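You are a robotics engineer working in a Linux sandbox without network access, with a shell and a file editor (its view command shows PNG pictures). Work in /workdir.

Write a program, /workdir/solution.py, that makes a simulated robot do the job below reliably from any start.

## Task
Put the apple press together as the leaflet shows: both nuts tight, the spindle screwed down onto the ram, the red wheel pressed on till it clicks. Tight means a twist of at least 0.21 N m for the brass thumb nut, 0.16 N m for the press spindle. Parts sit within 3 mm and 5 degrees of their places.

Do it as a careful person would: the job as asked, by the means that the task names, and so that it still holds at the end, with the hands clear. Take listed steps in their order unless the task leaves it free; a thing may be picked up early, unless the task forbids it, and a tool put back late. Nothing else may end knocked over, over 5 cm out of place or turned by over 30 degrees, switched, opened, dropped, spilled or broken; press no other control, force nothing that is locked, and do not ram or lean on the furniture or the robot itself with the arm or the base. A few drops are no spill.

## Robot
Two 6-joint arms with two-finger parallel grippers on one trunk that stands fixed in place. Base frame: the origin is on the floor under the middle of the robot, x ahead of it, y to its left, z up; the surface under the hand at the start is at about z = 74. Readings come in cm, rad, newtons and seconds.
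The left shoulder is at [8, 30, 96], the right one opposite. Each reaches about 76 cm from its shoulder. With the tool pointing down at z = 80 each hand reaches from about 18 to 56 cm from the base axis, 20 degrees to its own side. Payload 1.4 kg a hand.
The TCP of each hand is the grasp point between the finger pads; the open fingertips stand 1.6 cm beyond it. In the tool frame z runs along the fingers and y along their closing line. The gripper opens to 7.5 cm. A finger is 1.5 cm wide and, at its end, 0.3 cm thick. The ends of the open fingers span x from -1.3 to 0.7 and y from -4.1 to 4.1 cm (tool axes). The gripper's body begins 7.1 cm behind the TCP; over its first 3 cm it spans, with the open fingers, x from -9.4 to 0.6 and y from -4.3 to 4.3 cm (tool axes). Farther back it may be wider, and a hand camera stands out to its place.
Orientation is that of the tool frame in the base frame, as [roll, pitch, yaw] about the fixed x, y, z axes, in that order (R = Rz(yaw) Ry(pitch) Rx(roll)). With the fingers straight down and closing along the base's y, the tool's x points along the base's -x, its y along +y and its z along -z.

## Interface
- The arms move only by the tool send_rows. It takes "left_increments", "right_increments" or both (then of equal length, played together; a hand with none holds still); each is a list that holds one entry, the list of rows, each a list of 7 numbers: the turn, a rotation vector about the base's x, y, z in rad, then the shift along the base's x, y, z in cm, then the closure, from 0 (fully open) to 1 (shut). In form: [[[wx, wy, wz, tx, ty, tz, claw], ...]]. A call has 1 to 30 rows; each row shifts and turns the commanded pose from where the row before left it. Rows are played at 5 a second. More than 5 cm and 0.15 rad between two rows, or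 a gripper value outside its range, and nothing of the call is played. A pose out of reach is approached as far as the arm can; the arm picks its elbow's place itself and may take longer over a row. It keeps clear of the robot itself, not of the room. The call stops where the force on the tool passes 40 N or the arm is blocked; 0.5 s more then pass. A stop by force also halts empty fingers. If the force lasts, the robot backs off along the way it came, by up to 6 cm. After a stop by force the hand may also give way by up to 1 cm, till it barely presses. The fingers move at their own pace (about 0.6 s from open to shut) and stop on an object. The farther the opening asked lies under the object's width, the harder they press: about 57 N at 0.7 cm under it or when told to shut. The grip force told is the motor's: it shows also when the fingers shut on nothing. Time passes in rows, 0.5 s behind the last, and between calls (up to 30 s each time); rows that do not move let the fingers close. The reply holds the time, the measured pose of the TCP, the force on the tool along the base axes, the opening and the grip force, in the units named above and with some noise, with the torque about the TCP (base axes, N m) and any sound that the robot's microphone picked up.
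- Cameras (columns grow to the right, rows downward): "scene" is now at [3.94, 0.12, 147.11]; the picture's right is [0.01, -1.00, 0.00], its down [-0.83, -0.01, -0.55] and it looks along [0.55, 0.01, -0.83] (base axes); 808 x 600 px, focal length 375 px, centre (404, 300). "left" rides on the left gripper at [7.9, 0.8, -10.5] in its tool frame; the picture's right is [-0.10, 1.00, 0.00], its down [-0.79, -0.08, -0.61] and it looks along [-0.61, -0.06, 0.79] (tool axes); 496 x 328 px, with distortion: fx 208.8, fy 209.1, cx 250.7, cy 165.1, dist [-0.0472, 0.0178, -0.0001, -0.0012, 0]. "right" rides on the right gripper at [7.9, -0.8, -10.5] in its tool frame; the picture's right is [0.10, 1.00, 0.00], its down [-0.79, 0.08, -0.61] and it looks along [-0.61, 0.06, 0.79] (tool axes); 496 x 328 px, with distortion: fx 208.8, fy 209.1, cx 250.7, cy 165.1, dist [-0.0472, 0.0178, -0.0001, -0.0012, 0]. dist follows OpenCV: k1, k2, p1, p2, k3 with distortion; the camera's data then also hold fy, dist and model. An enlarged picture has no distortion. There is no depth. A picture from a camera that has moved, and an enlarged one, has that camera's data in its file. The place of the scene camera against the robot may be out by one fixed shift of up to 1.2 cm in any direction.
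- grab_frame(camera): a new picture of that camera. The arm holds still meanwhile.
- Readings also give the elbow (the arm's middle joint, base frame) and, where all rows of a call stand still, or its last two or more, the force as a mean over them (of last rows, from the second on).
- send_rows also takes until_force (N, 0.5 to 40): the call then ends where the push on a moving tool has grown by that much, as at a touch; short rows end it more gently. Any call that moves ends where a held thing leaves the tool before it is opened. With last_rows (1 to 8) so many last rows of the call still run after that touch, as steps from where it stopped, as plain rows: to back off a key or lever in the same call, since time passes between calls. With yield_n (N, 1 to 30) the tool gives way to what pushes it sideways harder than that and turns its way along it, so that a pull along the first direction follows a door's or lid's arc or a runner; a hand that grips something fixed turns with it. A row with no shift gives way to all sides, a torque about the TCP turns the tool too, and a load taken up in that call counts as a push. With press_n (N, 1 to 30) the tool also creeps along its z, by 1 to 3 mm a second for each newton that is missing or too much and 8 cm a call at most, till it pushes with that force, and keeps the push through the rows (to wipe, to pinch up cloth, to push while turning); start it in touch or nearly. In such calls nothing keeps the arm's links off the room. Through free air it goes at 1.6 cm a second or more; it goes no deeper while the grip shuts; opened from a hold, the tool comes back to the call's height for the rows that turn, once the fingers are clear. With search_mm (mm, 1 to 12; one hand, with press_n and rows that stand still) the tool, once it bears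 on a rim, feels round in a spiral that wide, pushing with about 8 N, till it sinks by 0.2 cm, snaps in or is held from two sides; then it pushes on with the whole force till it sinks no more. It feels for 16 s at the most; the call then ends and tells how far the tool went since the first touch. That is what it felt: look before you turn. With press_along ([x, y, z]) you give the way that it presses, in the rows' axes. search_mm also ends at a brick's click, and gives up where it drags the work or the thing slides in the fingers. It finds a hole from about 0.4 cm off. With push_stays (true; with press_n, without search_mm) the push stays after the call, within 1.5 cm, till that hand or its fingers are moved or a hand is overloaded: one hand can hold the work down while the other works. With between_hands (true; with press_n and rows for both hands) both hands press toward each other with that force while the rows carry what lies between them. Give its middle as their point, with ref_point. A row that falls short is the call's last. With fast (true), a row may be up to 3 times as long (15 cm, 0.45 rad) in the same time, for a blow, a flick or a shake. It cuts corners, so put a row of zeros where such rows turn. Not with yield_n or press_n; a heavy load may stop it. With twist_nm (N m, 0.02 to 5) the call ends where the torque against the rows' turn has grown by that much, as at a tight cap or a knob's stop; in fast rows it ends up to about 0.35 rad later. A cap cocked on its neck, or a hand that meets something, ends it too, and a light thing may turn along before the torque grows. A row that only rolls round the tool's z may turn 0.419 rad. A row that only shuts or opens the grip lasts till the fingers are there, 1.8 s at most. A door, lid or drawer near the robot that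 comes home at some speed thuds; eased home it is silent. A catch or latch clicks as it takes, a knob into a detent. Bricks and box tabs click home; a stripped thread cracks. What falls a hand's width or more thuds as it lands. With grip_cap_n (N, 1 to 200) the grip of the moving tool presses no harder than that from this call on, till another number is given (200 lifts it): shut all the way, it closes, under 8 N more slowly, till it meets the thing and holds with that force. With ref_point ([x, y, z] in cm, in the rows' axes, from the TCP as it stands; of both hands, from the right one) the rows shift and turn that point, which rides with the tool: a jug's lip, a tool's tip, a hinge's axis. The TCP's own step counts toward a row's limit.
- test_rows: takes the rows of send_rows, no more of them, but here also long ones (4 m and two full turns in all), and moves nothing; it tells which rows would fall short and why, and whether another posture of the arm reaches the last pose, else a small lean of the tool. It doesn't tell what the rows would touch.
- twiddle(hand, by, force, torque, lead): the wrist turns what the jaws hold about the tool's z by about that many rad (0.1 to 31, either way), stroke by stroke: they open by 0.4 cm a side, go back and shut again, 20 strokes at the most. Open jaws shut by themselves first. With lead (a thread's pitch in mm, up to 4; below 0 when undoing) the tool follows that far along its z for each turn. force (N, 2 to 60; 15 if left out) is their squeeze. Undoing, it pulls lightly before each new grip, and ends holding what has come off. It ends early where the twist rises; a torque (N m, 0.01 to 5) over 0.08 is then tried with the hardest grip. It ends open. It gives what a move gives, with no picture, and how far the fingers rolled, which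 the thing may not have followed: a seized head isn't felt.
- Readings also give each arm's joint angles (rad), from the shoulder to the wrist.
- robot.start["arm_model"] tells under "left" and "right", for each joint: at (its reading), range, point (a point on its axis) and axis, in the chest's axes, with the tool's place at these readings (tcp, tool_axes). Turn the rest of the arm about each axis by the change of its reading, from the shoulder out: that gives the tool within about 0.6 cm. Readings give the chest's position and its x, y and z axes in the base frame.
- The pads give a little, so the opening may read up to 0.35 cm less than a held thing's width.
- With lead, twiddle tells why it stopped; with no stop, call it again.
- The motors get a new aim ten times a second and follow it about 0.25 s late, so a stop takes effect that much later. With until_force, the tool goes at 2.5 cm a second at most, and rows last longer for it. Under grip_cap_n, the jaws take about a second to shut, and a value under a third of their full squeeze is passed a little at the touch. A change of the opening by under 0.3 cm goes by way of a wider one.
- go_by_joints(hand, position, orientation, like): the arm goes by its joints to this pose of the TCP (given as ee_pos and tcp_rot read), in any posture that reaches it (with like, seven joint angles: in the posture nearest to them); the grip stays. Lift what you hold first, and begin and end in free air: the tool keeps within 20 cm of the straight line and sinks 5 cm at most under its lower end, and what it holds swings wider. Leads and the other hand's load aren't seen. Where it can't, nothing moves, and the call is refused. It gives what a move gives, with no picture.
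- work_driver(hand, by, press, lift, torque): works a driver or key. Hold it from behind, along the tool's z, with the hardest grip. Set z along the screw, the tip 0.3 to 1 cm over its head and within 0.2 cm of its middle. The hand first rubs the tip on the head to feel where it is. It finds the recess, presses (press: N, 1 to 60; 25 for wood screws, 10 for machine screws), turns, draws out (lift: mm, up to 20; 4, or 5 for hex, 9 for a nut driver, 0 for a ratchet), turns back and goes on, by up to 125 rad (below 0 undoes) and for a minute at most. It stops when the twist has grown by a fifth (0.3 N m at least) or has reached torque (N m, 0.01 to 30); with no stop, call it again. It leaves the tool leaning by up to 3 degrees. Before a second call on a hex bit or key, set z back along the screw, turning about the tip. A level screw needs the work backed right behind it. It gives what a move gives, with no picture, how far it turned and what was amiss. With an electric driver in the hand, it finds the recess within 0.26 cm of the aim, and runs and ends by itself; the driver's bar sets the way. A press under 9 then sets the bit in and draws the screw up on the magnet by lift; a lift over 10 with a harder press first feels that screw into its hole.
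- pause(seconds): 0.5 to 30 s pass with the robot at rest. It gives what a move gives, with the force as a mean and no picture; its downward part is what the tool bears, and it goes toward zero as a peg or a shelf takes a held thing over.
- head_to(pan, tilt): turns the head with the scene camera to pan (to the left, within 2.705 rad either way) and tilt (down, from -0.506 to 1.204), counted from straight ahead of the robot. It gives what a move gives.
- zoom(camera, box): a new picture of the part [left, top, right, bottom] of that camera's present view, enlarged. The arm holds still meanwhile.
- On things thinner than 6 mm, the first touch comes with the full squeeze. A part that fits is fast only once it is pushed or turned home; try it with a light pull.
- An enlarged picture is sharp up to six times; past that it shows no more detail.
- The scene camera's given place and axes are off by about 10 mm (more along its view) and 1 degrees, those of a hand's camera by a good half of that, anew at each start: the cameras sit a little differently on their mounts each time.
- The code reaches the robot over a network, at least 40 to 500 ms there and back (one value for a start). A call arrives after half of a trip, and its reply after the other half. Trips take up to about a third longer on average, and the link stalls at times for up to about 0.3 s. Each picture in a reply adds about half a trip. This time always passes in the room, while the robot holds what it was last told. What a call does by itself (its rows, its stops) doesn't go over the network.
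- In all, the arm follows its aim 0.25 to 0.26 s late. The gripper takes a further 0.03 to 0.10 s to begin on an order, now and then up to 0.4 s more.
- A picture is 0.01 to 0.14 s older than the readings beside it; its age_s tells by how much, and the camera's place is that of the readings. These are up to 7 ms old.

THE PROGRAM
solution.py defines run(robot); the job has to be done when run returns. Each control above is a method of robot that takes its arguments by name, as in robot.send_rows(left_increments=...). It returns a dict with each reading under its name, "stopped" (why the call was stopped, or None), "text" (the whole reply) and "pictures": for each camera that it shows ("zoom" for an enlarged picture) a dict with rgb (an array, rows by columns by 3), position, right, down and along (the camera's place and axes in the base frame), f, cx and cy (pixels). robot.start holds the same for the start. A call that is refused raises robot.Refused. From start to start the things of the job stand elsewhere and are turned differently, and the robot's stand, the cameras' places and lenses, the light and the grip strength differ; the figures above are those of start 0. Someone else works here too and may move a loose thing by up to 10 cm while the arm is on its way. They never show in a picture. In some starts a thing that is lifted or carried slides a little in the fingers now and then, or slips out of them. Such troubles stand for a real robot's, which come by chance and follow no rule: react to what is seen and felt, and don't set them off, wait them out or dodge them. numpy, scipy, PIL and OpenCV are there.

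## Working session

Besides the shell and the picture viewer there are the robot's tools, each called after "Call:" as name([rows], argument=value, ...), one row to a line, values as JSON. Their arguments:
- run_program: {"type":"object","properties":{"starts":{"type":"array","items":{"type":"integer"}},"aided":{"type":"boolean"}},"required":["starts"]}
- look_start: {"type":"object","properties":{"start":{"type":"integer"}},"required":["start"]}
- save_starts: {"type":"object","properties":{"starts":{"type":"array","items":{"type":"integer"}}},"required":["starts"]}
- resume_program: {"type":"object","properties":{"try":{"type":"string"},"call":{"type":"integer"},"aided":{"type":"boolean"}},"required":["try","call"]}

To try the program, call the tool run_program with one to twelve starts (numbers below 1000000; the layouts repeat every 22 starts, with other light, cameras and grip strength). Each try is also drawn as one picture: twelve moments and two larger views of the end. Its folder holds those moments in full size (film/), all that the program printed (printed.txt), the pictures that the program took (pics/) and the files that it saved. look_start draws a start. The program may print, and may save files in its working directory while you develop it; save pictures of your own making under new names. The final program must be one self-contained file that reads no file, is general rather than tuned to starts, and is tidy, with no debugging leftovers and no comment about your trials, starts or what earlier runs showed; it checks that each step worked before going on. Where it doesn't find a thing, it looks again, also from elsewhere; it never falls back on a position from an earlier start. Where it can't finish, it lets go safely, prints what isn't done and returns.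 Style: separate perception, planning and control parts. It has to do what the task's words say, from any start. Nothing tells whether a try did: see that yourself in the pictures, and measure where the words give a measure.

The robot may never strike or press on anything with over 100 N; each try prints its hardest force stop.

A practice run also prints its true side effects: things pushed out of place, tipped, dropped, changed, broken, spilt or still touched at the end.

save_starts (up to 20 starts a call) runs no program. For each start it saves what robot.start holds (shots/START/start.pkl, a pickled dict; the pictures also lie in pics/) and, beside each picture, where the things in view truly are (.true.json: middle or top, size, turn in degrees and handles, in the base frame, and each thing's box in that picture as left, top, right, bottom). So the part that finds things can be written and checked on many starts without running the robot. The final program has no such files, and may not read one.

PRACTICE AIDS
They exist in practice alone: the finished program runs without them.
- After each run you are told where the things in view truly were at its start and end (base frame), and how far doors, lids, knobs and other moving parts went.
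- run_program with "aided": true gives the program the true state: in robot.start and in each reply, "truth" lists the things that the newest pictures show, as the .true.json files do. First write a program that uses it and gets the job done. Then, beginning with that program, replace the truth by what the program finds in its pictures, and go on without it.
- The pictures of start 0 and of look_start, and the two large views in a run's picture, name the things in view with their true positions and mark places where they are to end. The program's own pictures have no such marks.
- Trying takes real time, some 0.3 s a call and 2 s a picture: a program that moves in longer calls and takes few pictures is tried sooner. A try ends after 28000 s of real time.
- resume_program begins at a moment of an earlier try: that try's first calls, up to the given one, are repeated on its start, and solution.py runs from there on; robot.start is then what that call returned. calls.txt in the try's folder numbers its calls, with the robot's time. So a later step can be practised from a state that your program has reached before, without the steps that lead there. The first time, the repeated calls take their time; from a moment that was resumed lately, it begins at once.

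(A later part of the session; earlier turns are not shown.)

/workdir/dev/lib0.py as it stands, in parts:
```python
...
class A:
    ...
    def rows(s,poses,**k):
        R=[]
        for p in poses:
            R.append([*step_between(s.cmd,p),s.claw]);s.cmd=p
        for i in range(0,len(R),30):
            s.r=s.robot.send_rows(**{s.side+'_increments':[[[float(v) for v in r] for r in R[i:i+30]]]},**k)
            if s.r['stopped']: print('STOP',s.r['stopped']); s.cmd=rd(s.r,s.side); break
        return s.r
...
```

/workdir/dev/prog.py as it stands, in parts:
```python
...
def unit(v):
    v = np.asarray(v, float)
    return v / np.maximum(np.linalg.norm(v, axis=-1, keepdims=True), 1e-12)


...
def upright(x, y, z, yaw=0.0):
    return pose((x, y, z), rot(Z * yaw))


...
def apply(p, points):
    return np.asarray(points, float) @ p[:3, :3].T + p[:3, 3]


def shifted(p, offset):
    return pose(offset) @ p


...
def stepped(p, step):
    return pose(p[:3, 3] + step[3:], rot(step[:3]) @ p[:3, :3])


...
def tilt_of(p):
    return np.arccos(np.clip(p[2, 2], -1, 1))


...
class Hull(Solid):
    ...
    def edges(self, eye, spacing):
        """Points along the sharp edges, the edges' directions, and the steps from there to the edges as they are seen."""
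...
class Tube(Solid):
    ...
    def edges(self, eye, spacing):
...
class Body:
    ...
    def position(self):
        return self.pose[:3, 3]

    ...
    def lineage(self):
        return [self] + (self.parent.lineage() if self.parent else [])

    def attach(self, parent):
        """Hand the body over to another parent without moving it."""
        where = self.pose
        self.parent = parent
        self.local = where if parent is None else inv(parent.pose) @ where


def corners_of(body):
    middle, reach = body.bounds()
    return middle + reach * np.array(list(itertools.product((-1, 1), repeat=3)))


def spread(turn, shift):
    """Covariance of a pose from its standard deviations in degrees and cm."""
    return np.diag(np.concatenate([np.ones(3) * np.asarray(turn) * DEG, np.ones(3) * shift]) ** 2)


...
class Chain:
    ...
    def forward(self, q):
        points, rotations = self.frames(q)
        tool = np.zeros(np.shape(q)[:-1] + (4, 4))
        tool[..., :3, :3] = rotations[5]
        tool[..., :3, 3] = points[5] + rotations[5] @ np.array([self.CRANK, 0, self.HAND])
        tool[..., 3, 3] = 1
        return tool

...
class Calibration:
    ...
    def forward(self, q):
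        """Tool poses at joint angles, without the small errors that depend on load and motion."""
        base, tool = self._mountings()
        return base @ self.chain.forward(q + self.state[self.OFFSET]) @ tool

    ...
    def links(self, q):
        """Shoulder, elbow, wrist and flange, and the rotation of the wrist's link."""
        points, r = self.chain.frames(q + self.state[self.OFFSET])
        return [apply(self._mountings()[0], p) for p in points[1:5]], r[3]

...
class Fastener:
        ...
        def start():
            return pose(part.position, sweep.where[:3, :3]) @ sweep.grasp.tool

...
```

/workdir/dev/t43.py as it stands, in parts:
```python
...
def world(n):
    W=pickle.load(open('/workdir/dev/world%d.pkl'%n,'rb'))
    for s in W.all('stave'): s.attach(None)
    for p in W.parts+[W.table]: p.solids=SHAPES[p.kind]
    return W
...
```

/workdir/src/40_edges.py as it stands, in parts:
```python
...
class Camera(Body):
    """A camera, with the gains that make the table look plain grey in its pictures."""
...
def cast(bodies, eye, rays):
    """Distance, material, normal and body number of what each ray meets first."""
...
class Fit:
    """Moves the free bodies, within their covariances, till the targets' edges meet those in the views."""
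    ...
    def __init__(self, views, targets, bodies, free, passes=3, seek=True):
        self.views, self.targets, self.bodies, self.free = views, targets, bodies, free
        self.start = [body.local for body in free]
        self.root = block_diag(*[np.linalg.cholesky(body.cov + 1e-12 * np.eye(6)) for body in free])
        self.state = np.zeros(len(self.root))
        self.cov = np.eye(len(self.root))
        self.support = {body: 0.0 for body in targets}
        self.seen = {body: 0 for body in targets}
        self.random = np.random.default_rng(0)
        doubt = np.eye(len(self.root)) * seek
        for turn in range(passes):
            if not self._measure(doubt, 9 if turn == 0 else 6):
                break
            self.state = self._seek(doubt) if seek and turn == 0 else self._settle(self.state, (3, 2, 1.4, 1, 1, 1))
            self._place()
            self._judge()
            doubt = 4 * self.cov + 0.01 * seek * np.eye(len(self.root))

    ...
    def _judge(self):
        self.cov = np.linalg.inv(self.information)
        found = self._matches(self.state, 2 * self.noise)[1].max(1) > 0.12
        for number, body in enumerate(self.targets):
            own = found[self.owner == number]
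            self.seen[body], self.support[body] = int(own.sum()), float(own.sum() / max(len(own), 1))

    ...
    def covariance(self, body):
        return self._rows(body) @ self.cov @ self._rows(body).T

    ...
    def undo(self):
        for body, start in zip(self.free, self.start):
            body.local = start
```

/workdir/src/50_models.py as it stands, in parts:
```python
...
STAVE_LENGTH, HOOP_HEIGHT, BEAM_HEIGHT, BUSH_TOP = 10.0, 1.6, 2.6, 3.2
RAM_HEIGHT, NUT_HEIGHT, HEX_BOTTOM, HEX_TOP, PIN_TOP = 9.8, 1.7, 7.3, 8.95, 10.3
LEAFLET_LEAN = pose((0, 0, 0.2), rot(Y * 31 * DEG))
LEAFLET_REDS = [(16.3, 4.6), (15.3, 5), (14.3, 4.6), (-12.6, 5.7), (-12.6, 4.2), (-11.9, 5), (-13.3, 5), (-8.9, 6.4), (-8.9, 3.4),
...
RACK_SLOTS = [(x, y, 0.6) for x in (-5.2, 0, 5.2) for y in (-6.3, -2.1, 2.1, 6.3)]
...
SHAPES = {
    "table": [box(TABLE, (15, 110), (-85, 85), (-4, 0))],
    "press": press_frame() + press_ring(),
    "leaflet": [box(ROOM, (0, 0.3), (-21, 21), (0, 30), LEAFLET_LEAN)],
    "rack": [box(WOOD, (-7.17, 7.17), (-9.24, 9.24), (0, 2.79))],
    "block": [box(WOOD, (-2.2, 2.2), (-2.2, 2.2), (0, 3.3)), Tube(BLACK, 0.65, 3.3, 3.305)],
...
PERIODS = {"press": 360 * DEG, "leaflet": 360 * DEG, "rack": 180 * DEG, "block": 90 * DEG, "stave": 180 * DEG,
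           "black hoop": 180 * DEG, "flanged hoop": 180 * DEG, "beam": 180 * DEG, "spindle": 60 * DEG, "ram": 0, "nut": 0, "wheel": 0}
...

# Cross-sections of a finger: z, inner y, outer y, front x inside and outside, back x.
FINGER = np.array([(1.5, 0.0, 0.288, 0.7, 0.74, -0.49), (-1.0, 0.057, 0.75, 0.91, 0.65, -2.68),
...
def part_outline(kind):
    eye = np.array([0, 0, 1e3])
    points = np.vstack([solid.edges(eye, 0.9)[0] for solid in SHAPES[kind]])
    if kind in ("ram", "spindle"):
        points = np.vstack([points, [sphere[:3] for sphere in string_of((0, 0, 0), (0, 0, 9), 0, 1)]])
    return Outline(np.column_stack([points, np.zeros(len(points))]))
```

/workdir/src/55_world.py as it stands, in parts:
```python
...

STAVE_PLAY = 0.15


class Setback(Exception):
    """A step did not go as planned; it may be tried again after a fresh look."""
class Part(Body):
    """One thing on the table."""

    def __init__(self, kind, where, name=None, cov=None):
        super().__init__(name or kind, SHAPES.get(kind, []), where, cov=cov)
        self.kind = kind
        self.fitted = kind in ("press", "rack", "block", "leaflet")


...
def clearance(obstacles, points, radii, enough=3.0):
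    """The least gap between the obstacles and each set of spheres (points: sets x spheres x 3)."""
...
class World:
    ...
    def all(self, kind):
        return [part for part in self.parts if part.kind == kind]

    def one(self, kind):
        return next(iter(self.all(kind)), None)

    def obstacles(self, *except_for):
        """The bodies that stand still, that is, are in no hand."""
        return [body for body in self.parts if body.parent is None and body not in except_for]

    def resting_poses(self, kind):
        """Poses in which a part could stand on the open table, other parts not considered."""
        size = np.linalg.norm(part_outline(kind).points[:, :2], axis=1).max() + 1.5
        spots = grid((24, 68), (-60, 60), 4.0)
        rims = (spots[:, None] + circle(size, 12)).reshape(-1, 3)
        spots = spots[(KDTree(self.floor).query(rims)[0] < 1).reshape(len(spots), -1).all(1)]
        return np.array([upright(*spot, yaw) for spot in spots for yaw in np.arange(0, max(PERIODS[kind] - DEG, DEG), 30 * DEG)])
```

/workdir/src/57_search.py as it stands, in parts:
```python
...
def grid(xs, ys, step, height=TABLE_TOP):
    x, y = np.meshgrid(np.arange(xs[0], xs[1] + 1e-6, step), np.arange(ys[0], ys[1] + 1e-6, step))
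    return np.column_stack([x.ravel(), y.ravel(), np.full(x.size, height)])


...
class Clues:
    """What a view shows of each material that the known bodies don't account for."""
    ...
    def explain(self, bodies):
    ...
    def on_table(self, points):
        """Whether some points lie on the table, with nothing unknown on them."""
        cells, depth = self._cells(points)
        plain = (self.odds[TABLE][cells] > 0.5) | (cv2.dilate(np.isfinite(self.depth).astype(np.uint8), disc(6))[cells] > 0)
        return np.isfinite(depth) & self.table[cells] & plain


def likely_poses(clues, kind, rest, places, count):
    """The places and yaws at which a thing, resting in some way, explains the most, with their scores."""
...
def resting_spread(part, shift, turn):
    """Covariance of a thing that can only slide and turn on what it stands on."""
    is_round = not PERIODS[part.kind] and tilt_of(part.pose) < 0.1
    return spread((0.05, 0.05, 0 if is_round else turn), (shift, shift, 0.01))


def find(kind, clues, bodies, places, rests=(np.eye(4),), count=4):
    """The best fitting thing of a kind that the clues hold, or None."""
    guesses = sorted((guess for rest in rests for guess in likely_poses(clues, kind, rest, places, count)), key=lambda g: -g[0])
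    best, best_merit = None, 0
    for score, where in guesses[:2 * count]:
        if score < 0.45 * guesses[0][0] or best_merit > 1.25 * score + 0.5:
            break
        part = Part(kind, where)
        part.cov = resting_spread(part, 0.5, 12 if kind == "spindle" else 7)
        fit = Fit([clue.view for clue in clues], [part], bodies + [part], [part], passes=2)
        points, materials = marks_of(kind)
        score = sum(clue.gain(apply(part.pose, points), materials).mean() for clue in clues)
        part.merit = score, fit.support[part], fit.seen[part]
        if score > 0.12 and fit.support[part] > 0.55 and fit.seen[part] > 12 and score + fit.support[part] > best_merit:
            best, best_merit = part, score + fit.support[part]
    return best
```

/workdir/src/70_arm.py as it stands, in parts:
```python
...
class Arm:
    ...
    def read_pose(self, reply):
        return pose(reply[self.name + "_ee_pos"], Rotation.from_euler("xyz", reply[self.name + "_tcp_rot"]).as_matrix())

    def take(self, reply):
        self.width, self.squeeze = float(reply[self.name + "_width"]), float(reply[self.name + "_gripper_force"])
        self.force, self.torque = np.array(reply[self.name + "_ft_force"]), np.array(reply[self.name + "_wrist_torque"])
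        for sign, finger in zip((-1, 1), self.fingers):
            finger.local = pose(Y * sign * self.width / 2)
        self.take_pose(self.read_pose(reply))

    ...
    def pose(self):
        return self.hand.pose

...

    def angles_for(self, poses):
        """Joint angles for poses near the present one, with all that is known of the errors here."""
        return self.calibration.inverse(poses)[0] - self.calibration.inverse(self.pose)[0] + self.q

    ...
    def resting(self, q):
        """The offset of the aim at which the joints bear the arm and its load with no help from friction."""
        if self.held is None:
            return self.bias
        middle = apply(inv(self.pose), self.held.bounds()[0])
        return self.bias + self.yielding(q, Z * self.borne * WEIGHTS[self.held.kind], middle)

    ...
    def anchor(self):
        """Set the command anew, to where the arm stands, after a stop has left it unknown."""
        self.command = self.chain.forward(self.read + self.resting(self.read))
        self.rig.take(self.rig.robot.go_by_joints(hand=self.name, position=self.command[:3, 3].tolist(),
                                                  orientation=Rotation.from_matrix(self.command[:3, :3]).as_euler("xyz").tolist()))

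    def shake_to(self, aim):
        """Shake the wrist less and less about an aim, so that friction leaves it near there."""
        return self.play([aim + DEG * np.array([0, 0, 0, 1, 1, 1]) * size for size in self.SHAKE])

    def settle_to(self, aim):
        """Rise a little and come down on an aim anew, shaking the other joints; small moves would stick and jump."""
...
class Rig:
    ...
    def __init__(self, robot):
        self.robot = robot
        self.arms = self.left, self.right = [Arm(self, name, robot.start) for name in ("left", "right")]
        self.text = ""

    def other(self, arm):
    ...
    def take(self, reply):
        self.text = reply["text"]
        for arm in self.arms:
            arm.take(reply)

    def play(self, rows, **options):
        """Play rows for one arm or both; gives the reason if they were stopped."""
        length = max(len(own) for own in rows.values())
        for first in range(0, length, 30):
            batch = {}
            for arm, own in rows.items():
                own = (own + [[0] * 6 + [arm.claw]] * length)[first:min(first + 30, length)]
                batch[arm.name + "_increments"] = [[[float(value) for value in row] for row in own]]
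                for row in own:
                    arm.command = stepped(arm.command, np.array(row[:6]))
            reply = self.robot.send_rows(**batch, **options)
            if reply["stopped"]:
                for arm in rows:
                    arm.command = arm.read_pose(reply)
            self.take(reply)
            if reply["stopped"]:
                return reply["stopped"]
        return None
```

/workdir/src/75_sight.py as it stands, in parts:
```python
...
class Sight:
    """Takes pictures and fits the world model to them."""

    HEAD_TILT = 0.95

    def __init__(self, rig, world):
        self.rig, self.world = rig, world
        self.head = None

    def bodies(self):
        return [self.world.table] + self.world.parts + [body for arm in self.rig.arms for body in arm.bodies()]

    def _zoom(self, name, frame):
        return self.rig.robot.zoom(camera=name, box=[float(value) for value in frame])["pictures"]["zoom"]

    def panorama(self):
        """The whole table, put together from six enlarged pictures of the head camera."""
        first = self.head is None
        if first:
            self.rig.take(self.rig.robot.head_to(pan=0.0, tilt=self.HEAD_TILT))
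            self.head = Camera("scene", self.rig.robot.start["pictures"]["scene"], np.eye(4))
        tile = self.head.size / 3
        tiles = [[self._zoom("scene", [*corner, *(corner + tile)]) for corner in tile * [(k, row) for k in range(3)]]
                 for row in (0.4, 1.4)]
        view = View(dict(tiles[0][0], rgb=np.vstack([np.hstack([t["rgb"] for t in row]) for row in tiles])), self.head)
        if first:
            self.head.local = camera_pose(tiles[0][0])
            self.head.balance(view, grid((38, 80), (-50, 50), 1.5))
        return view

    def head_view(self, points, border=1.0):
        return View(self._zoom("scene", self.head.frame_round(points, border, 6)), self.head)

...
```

```bash
cd /workdir; python3 - <<'E'
def sub(f,a,b,c=1):
    s=open(f).read();assert a in s,(f,a);open(f,'w').write(s.replace(a,b,c))

# ---- models
sub('src/50_models.py','RAM_HEIGHT, NUT_HEIGHT, HEX_BOTTOM, HEX_TOP, PIN_TOP = 9.8, 1.7, 7.3, 8.95, 10.3','RAM_HEIGHT, NUT_HEIGHT, HEX_BOTTOM, HEX_TOP, PIN_TOP = 9.8, 1.7, 7.3, 8.95, 10.3\nRACK_TOP = 2.8')
sub('src/50_models.py','(-9.24, 9.24), (0, 2.79))]','(-9.24, 9.24), (0, RACK_TOP))]')
sub('src/50_models.py','''# Cross-sections of a finger''','''
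def lying(kind, turn):
    """How a thing rests on a table after a turn (rotation vector in degrees), with its middle over the origin."""
    where = pose(rotation=rot(np.multiply(turn, DEG)))
    points = apply(where, np.vstack([solid.edges(1e3 * Z, 0.2)[0] for solid in SHAPES[kind]]))
    return shifted(where, -np.append((points.min(0) + points.max(0))[:2] / 2, points[:, 2].min()))


FALLEN = {kind: [lying(kind, turn) for turn in turns] for kind, turns in {
    "stave": [(0, 90, 0), (90, 0, 0)], "black hoop": [], "flanged hoop": [(180, 0, 0)], "ram": [(0, 113.5, 0)],
    "beam": [(90, 0, 0)], "nut": [(0, 90, 0), (180, 0, 0)], "spindle": [(0, 83.5, 0)], "wheel": [(180, 0, 0)]}.items()}

# Cross-sections of a finger''')

# ---- world
sub('src/55_world.py','''    """One thing on the table."""
''','''    """One thing on the table. It is fitted if it is where it is to stay, and askew if it rests in no regular way."""
''')
sub('src/55_world.py','''        self.fitted = kind in ("press", "rack", "block", "leaflet")
''','''        self.fitted, self.askew = kind in FIXTURES, False
''')
sub('src/55_world.py','STAVE_PLAY = 0.15\n','FIXTURES = ("press", "rack", "block", "leaflet")\nSTAVE_PLAY = 0.15\n')
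sub('src/55_world.py','''    def obstacles(self, *except_for):''','''    def loose(self, kind=None):
        return [part for part in self.parts if not part.fitted and kind in (None, part.kind)]

    def free_slots(self):
        """The poses that staves would have in the rack's empty slots."""
        slots = [self.one("rack").pose @ pose(slot) for slot in RACK_SLOTS]
        return [slot for slot in slots if all(np.linalg.norm(stave.position - slot[:3, 3]) > 2 for stave in self.all("stave"))]

    def obstacles(self, *except_for):''')
sub('src/55_world.py','''        return np.array([upright(*spot, yaw) for spot in spots for yaw in np.arange(0, max(PERIODS[kind] - DEG, DEG), 30 * DEG)])''',
'''        return np.array([upright(*spot, yaw) for spot in spots for yaw in np.arange(0, max(PERIODS[kind] - DEG, DEG), 30 * DEG)])''')

# ---- edges
sub('src/40_edges.py','''        self.seen = {body: 0 for body in targets}
''','''        self.seen = {body: 0 for body in targets}
        self.expected = {body: 0 for body in targets}
''')
sub('src/40_edges.py','''            self.seen[body], self.support[body] = int(own.sum()), float(own.sum() / max(len(own), 1))''',
'''            self.expected[body], self.seen[body] = len(own), int(own.sum())
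            self.support[body] = float(own.sum() / max(len(own), 1))''')
sub('src/57_search.py','''    is_round = not''','''    if part.askew:
        return spread(max(turn, 2), max(shift, 0.2))
    is_round = not''')

# ---- arm
sub('src/70_arm.py','''        self.width, self.squeeze = float(reply[self.name + "_width"]), float(reply[self.name + "_gripper_force"])
''','''        self.width, self.joints = float(reply[self.name + "_width"]), list(reply[self.name + "_joint angles"])
''')
sub('src/70_arm.py','''        self.command = self.chain.forward(self.read + self.resting(self.read))
        self.rig.take(self.rig.robot.go_by_joints(hand=self.name, position=self.command[:3, 3].tolist(),
                                                  orientation=Rotation.from_matrix(self.command[:3, :3]).as_euler("xyz").tolist()))
''','''        command = self.chain.forward(self.read + self.resting(self.read))
        try:
            reply = self.rig.robot.go_by_joints(hand=self.name, position=command[:3, 3].tolist(), like=self.joints,
                                                orientation=Rotation.from_matrix(command[:3, :3]).as_euler("xyz").tolist())
        except self.rig.robot.Refused:
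            return
        self.command = self.read_pose(reply) if reply["stopped"] else command
        self.rig.take(reply)
''')
sub('src/70_arm.py','''        self.text = ""
''','''        self.sounds = ""
''')
sub('src/70_arm.py','''        self.text = reply["text"]
''','''        self.sounds += "".join(line for line in reply["text"].splitlines() if line.startswith("heard"))
''')
sub('src/70_arm.py','''            batch = {}
            for arm, own in rows.items():
                own = (own + [[0] * 6 + [arm.claw]] * length)[first:min(first + 30, length)]
                batch[arm.name + "_increments"] = [[[float(value) for value in row] for row in own]]
                for row in own:
                    arm.command = stepped(arm.command, np.array(row[:6]))
            reply = self.robot.send_rows(**batch, **options)
            if reply["stopped"]:
                for arm in rows:
                    arm.command = arm.read_pose(reply)
            self.take(reply)
''','''            batch = {arm: np.array((own + [[0] * 6 + [arm.claw]] * length)[first:min(first + 30, length)], float)
                     for arm, own in rows.items()}
            reply = self.robot.send_rows(**{arm.name + "_increments": [own.tolist()] for arm, own in batch.items()}, **options)
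            for arm, own in batch.items():
                arm.command = arm.read_pose(reply) if reply["stopped"] else functools.reduce(stepped, own[:, :6], arm.command)
            self.take(reply)
''')

# ---- sight
sub('src/75_sight.py','''    HEAD_TILT = 0.95

''','')
sub('src/75_sight.py','''    def panorama(self):
        """The whole table, put together from six enlarged pictures of the head camera."""
        first = self.head is None
        if first:
            self.rig.take(self.rig.robot.head_to(pan=0.0, tilt=self.HEAD_TILT))
            self.head = Camera("scene", self.rig.robot.start["pictures"]["scene"], np.eye(4))
        tile''','''    def aim_head(self, pan, tilt):
        """Turn the head; gives a first panorama from there."""
        self.rig.take(self.rig.robot.head_to(pan=pan, tilt=tilt))
        self.head = Camera("scene", self.rig.robot.start["pictures"]["scene"], np.eye(4))
        return self.panorama(first=True)

    def panorama(self, first=False):
        """The whole table, put together from six enlarged pictures of the head camera."""
        tile''')
E
cat > src/77_survey.py <<'E'


# =============================================================================
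# Perception: the survey of the table
# =============================================================================

KIT = ("beam", "ram", "wheel", "black hoop", "flanged hoop", "nut", "nut", "spindle") + ("stave",) * 12
PLACES = grid((18, 84), (-75, 75), 0.5)
PLACES = PLACES[np.hypot(PLACES[:, 0] - 6, np.abs(PLACES[:, 1]) - 30) < 80]


class Survey:
    """Finds the things on the table and keeps the world model up to date."""

    def __init__(self, sight):
        self.sight, self.world = sight, sight.world

    def missing(self):
        kinds = list(KIT)
        for part in self.world.parts:
            if part.kind in kinds:
                kinds.remove(part.kind)
        return kinds

    def clues_in(self, view):
        clues = Clues(view)
        clues.explain([body for body in self.sight.bodies() if body is not self.world.table])
        return clues

    # -- the first look -------------------------------------------------------

    def first(self, view):
        """Find all that a panorama shows; this also fixes the head camera against the table."""
        self.world.parts = []
        clues = Clues(view)
        press = self._find_fixture(clues, "press", grid((30, 75), (-35, 35), 1.0), spread((0.02, 0.02, 4), (1.5, 1.5, 0.01)))
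        self._find_fixture(clues, "leaflet", grid((press.position[0] + 8, 100), (-40, 40), 0.7), spread((0, 1.5, 3), (0.8, 0.8, 0.1)))
        self._find_fixture(clues, "rack", grid((18, 75), (-60, 60), 0.8), spread((0.02, 0.02, 4), (1, 1, 0.01)))
        for kind in ("beam", "ram", "block", "wheel", "black hoop", "flanged hoop", "nut", "nut", "spindle"):
            self._add(find(kind, [clues], self.sight.bodies(), PLACES), [clues])
        self._refit_all(view)
        for stave in self.world.all("stave"):
            stave.attach(None)
        points = grid((14, 84), (-75, 75), 1.0)
        self.world.floor = points[clues.on_table(points)]

    def _find_fixture(self, clues, kind, places, cov):
        guesses = likely_poses([clues], kind, np.eye(4), places, 1)
        if not guesses:
            raise Setback(f"the {kind} is not to be seen")
        part, head = Part(kind, guesses[0][1], cov=cov), self.sight.head
        staves = [Part("stave", part.pose @ pose(slot)) for slot in RACK_SLOTS if kind == "rack"]
        for stave in staves:
            stave.attach(part)
        self.world.parts += [part] + staves
        targets, free = [part] + staves, [part]
        if kind == "press":
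            head.cov, free = spread((1, 1, 0), (0, 0, 1.5)), [part, head]
        elif kind == "rack":
            press = self.world.one("press")
            press.cov, targets, free = resting_spread(press, 0.5, 0.3), targets + [press], [part, head, press]
        fit = Fit([clues.view], targets, self.sight.bodies(), free, passes=4)
        if head in free:
            head.cov = fit.covariance(head)
        if fit.support[part] < 0.5 and kind != "leaflet":
            raise Setback(f"the {kind} is not clearly seen")
        clues.explain([part] + staves)
        return part

    def _refit_all(self, view):
        head, bodies = self.sight.head, self.sight.bodies()
        targets = [part for part in self.world.parts if part.kind != "leaflet"]
        free = [part for part in targets if part.parent is None]
        for last in (False, True):
            for part in free:
                part.cov = resting_spread(part, 1, 2)
            head.cov = spread((1, 1, 0), (0, 0, 1.5))
            fit = Fit([view], targets, bodies, [head] + free, passes=2, seek=False)
            weak = [part for part in free if fit.support[part] < 0.9]
            if last or not weak:
                break
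            for part in weak:
                part.cov = resting_spread(part, 0.5, 4)
                Fit([view], [target for target in targets if part in target.lineage()], bodies, [part], passes=2)

    # -- keeping up to date ---------------------------------------------------

    def _still_there(self, part, view):
        """Fit a part anew; False if the view shows that it has gone. A part that is mostly hidden is left as it was."""
        if part.kind == "stave" and not part.askew and tilt_of(part.pose) < 0.1:
            part.cov = spread(1.2, (0.05, 0.05, 0.02))
        else:
            part.cov = spread((0.3, 0.3, 1), (0.1, 0.1, 0.02)) if part.fitted else resting_spread(part, 0.3, 2)
        fit = Fit([view], [part], self.sight.bodies(), [part], passes=2)
        in_view = np.mean(self.sight.unhidden(view.camera.position, apply(part.pose, part_outline(part.kind).points), part))
        print('  there?',part.kind,part.position.round(1),'%.2f/%d vis %.2f'%(fit.support[part],fit.expected[part],in_view))
        telling = fit.expected[part] > 18 and in_view > 0.3
        if not telling or fit.support[part] < 0.7 or part.kind == "stave":
            fit.undo()
        return not telling or fit.support[part] > (0.4 if part.fitted else 0.55)

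    def undisturbed(self):
        """A glance at the loose things on the table: whether those that the arms leave in view have stayed put."""
        eye = self.sight.head.position
        loose = [part for part in self.world.loose() if part.kind != "stave"
                 and not any(arm.near_sight_line(eye, corners_of(part)) for arm in self.sight.rig.arms)]
        view = self.sight.head_view(np.vstack([corners_of(part) for part in loose])) if loose else None
        return all(self._still_there(part, view) for part in loose)

    def refresh(self, doubtful, likely):
        """With the arms out of view: drop the doubtful parts that have gone, and look for all that is missing."""
        view = self.sight.panorama()
        for part in [part for part in doubtful if not self._still_there(part, view)]:
            self.world.parts.remove(part)
        if self.missing():
            self.search([self.clues_in(view)], likely)

    def search(self, clues, likely=()):
        """Look for the missing parts: in some likely places (kind and pose) and in the rack, then all over the table."""
        for kind in self.missing():
            slots = self.world.free_slots() if kind == "stave" else []
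            part = self._find_at(kind, clues, [where for its_kind, where in likely if its_kind == kind] + slots)
            if part is None:
                part = find(kind, clues, self.sight.bodies(), PLACES)
            if part is None or part.merit < 1.1:
                fallen = find(kind, clues, self.sight.bodies(), PLACES, FALLEN[kind])
                part = fallen if part is None or fallen is not None and fallen.merit > part.merit + 0.1 else part
            print('  search',kind,part and (part.position.round(1),round(tilt_of(part.pose)/DEG),part.merit,part.askew))
            self._add(part, clues)

    def _find_at(self, kind, clues, wheres):
        """A part that stands in one of some places, perhaps too high or leaning."""
        found = []
        for where in wheres:
            part = Part(kind, where, cov=spread((2.5, 2.5, 3), (0.15, 0.15, 0.7)))
            fit = Fit([clue.view for clue in clues], [part], self.sight.bodies() + [part], [part], passes=2)
            part.merit, part.askew = 0.5 + fit.support[part], abs(part.position[2] - where[2, 3]) > 0.3
            if fit.support[part] > 0.7 and fit.seen[part] > 18:
                found.append(part)
        return max(found, key=lambda part: part.merit, default=None)

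    def _add(self, part, clues):
        if part is not None:
            self.world.parts.append(part)
            for clue in clues:
                clue.explain([part])

    def hidden_spots(self):
        """Points just above the table that the head camera cannot see."""
        points = self.world.floor[::3] + 0.8 * Z
        points = points[clearance(self.world.obstacles(), points[:, None], 1.0) > 0]
        return points[~self.sight.unhidden(self.sight.head.position, points)]
E
python3 - <<'E'
def sub(f,a,b,c=1):
    s=open(f).read();assert a in s,(f,a);open(f,'w').write(s.replace(a,b,c))
sub('/workdir/src/57_search.py','''        part.merit = score, fit.support[part], fit.seen[part]
        if score > 0.12 and fit.support[part] > 0.55 and fit.seen[part] > 12 and score + fit.support[part] > best_merit:
            best, best_merit = part, score + fit.support[part]''','''        part.merit = score + fit.support[part]
        if score > 0.12 and fit.support[part] > 0.55 and fit.seen[part] > 12 and part.merit > best_merit:
            best, best_merit = part, part.merit''')
sub('/workdir/src/55_world.py','self.fitted, self.askew = kind in FIXTURES, False','self.fitted, self.askew, self.merit = kind in FIXTURES, False, 0.0')
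sub('/workdir/src/75_sight.py','''    def _zoom(self''','''    def unhidden(self, eye, points, *except_for):
        """Which of some points no standing body hides from an eye."""
        return cast(self.world.obstacles(*except_for), eye, unit(points - eye))[0] > np.linalg.norm(points - eye, axis=1)

    def _zoom(self''')
sub('/workdir/src/70_arm.py','''    def angles_for(self''','''    def near_sight_line(self, eye, points):
        """Whether the arm may hide some points from an eye."""
        corners = [*self.calibration.links(self.q)[0], self.pose[:3, 3]]
        along = np.vstack([np.linspace(a, b, 5) for a, b in zip(corners, corners[1:])] + [self.camera.position])
        return np.linalg.norm(np.cross(along[:, None] - eye, unit(points - eye)), axis=-1).min() < 10

    def angles_for(self''')
E
```

```text
(no output)
```

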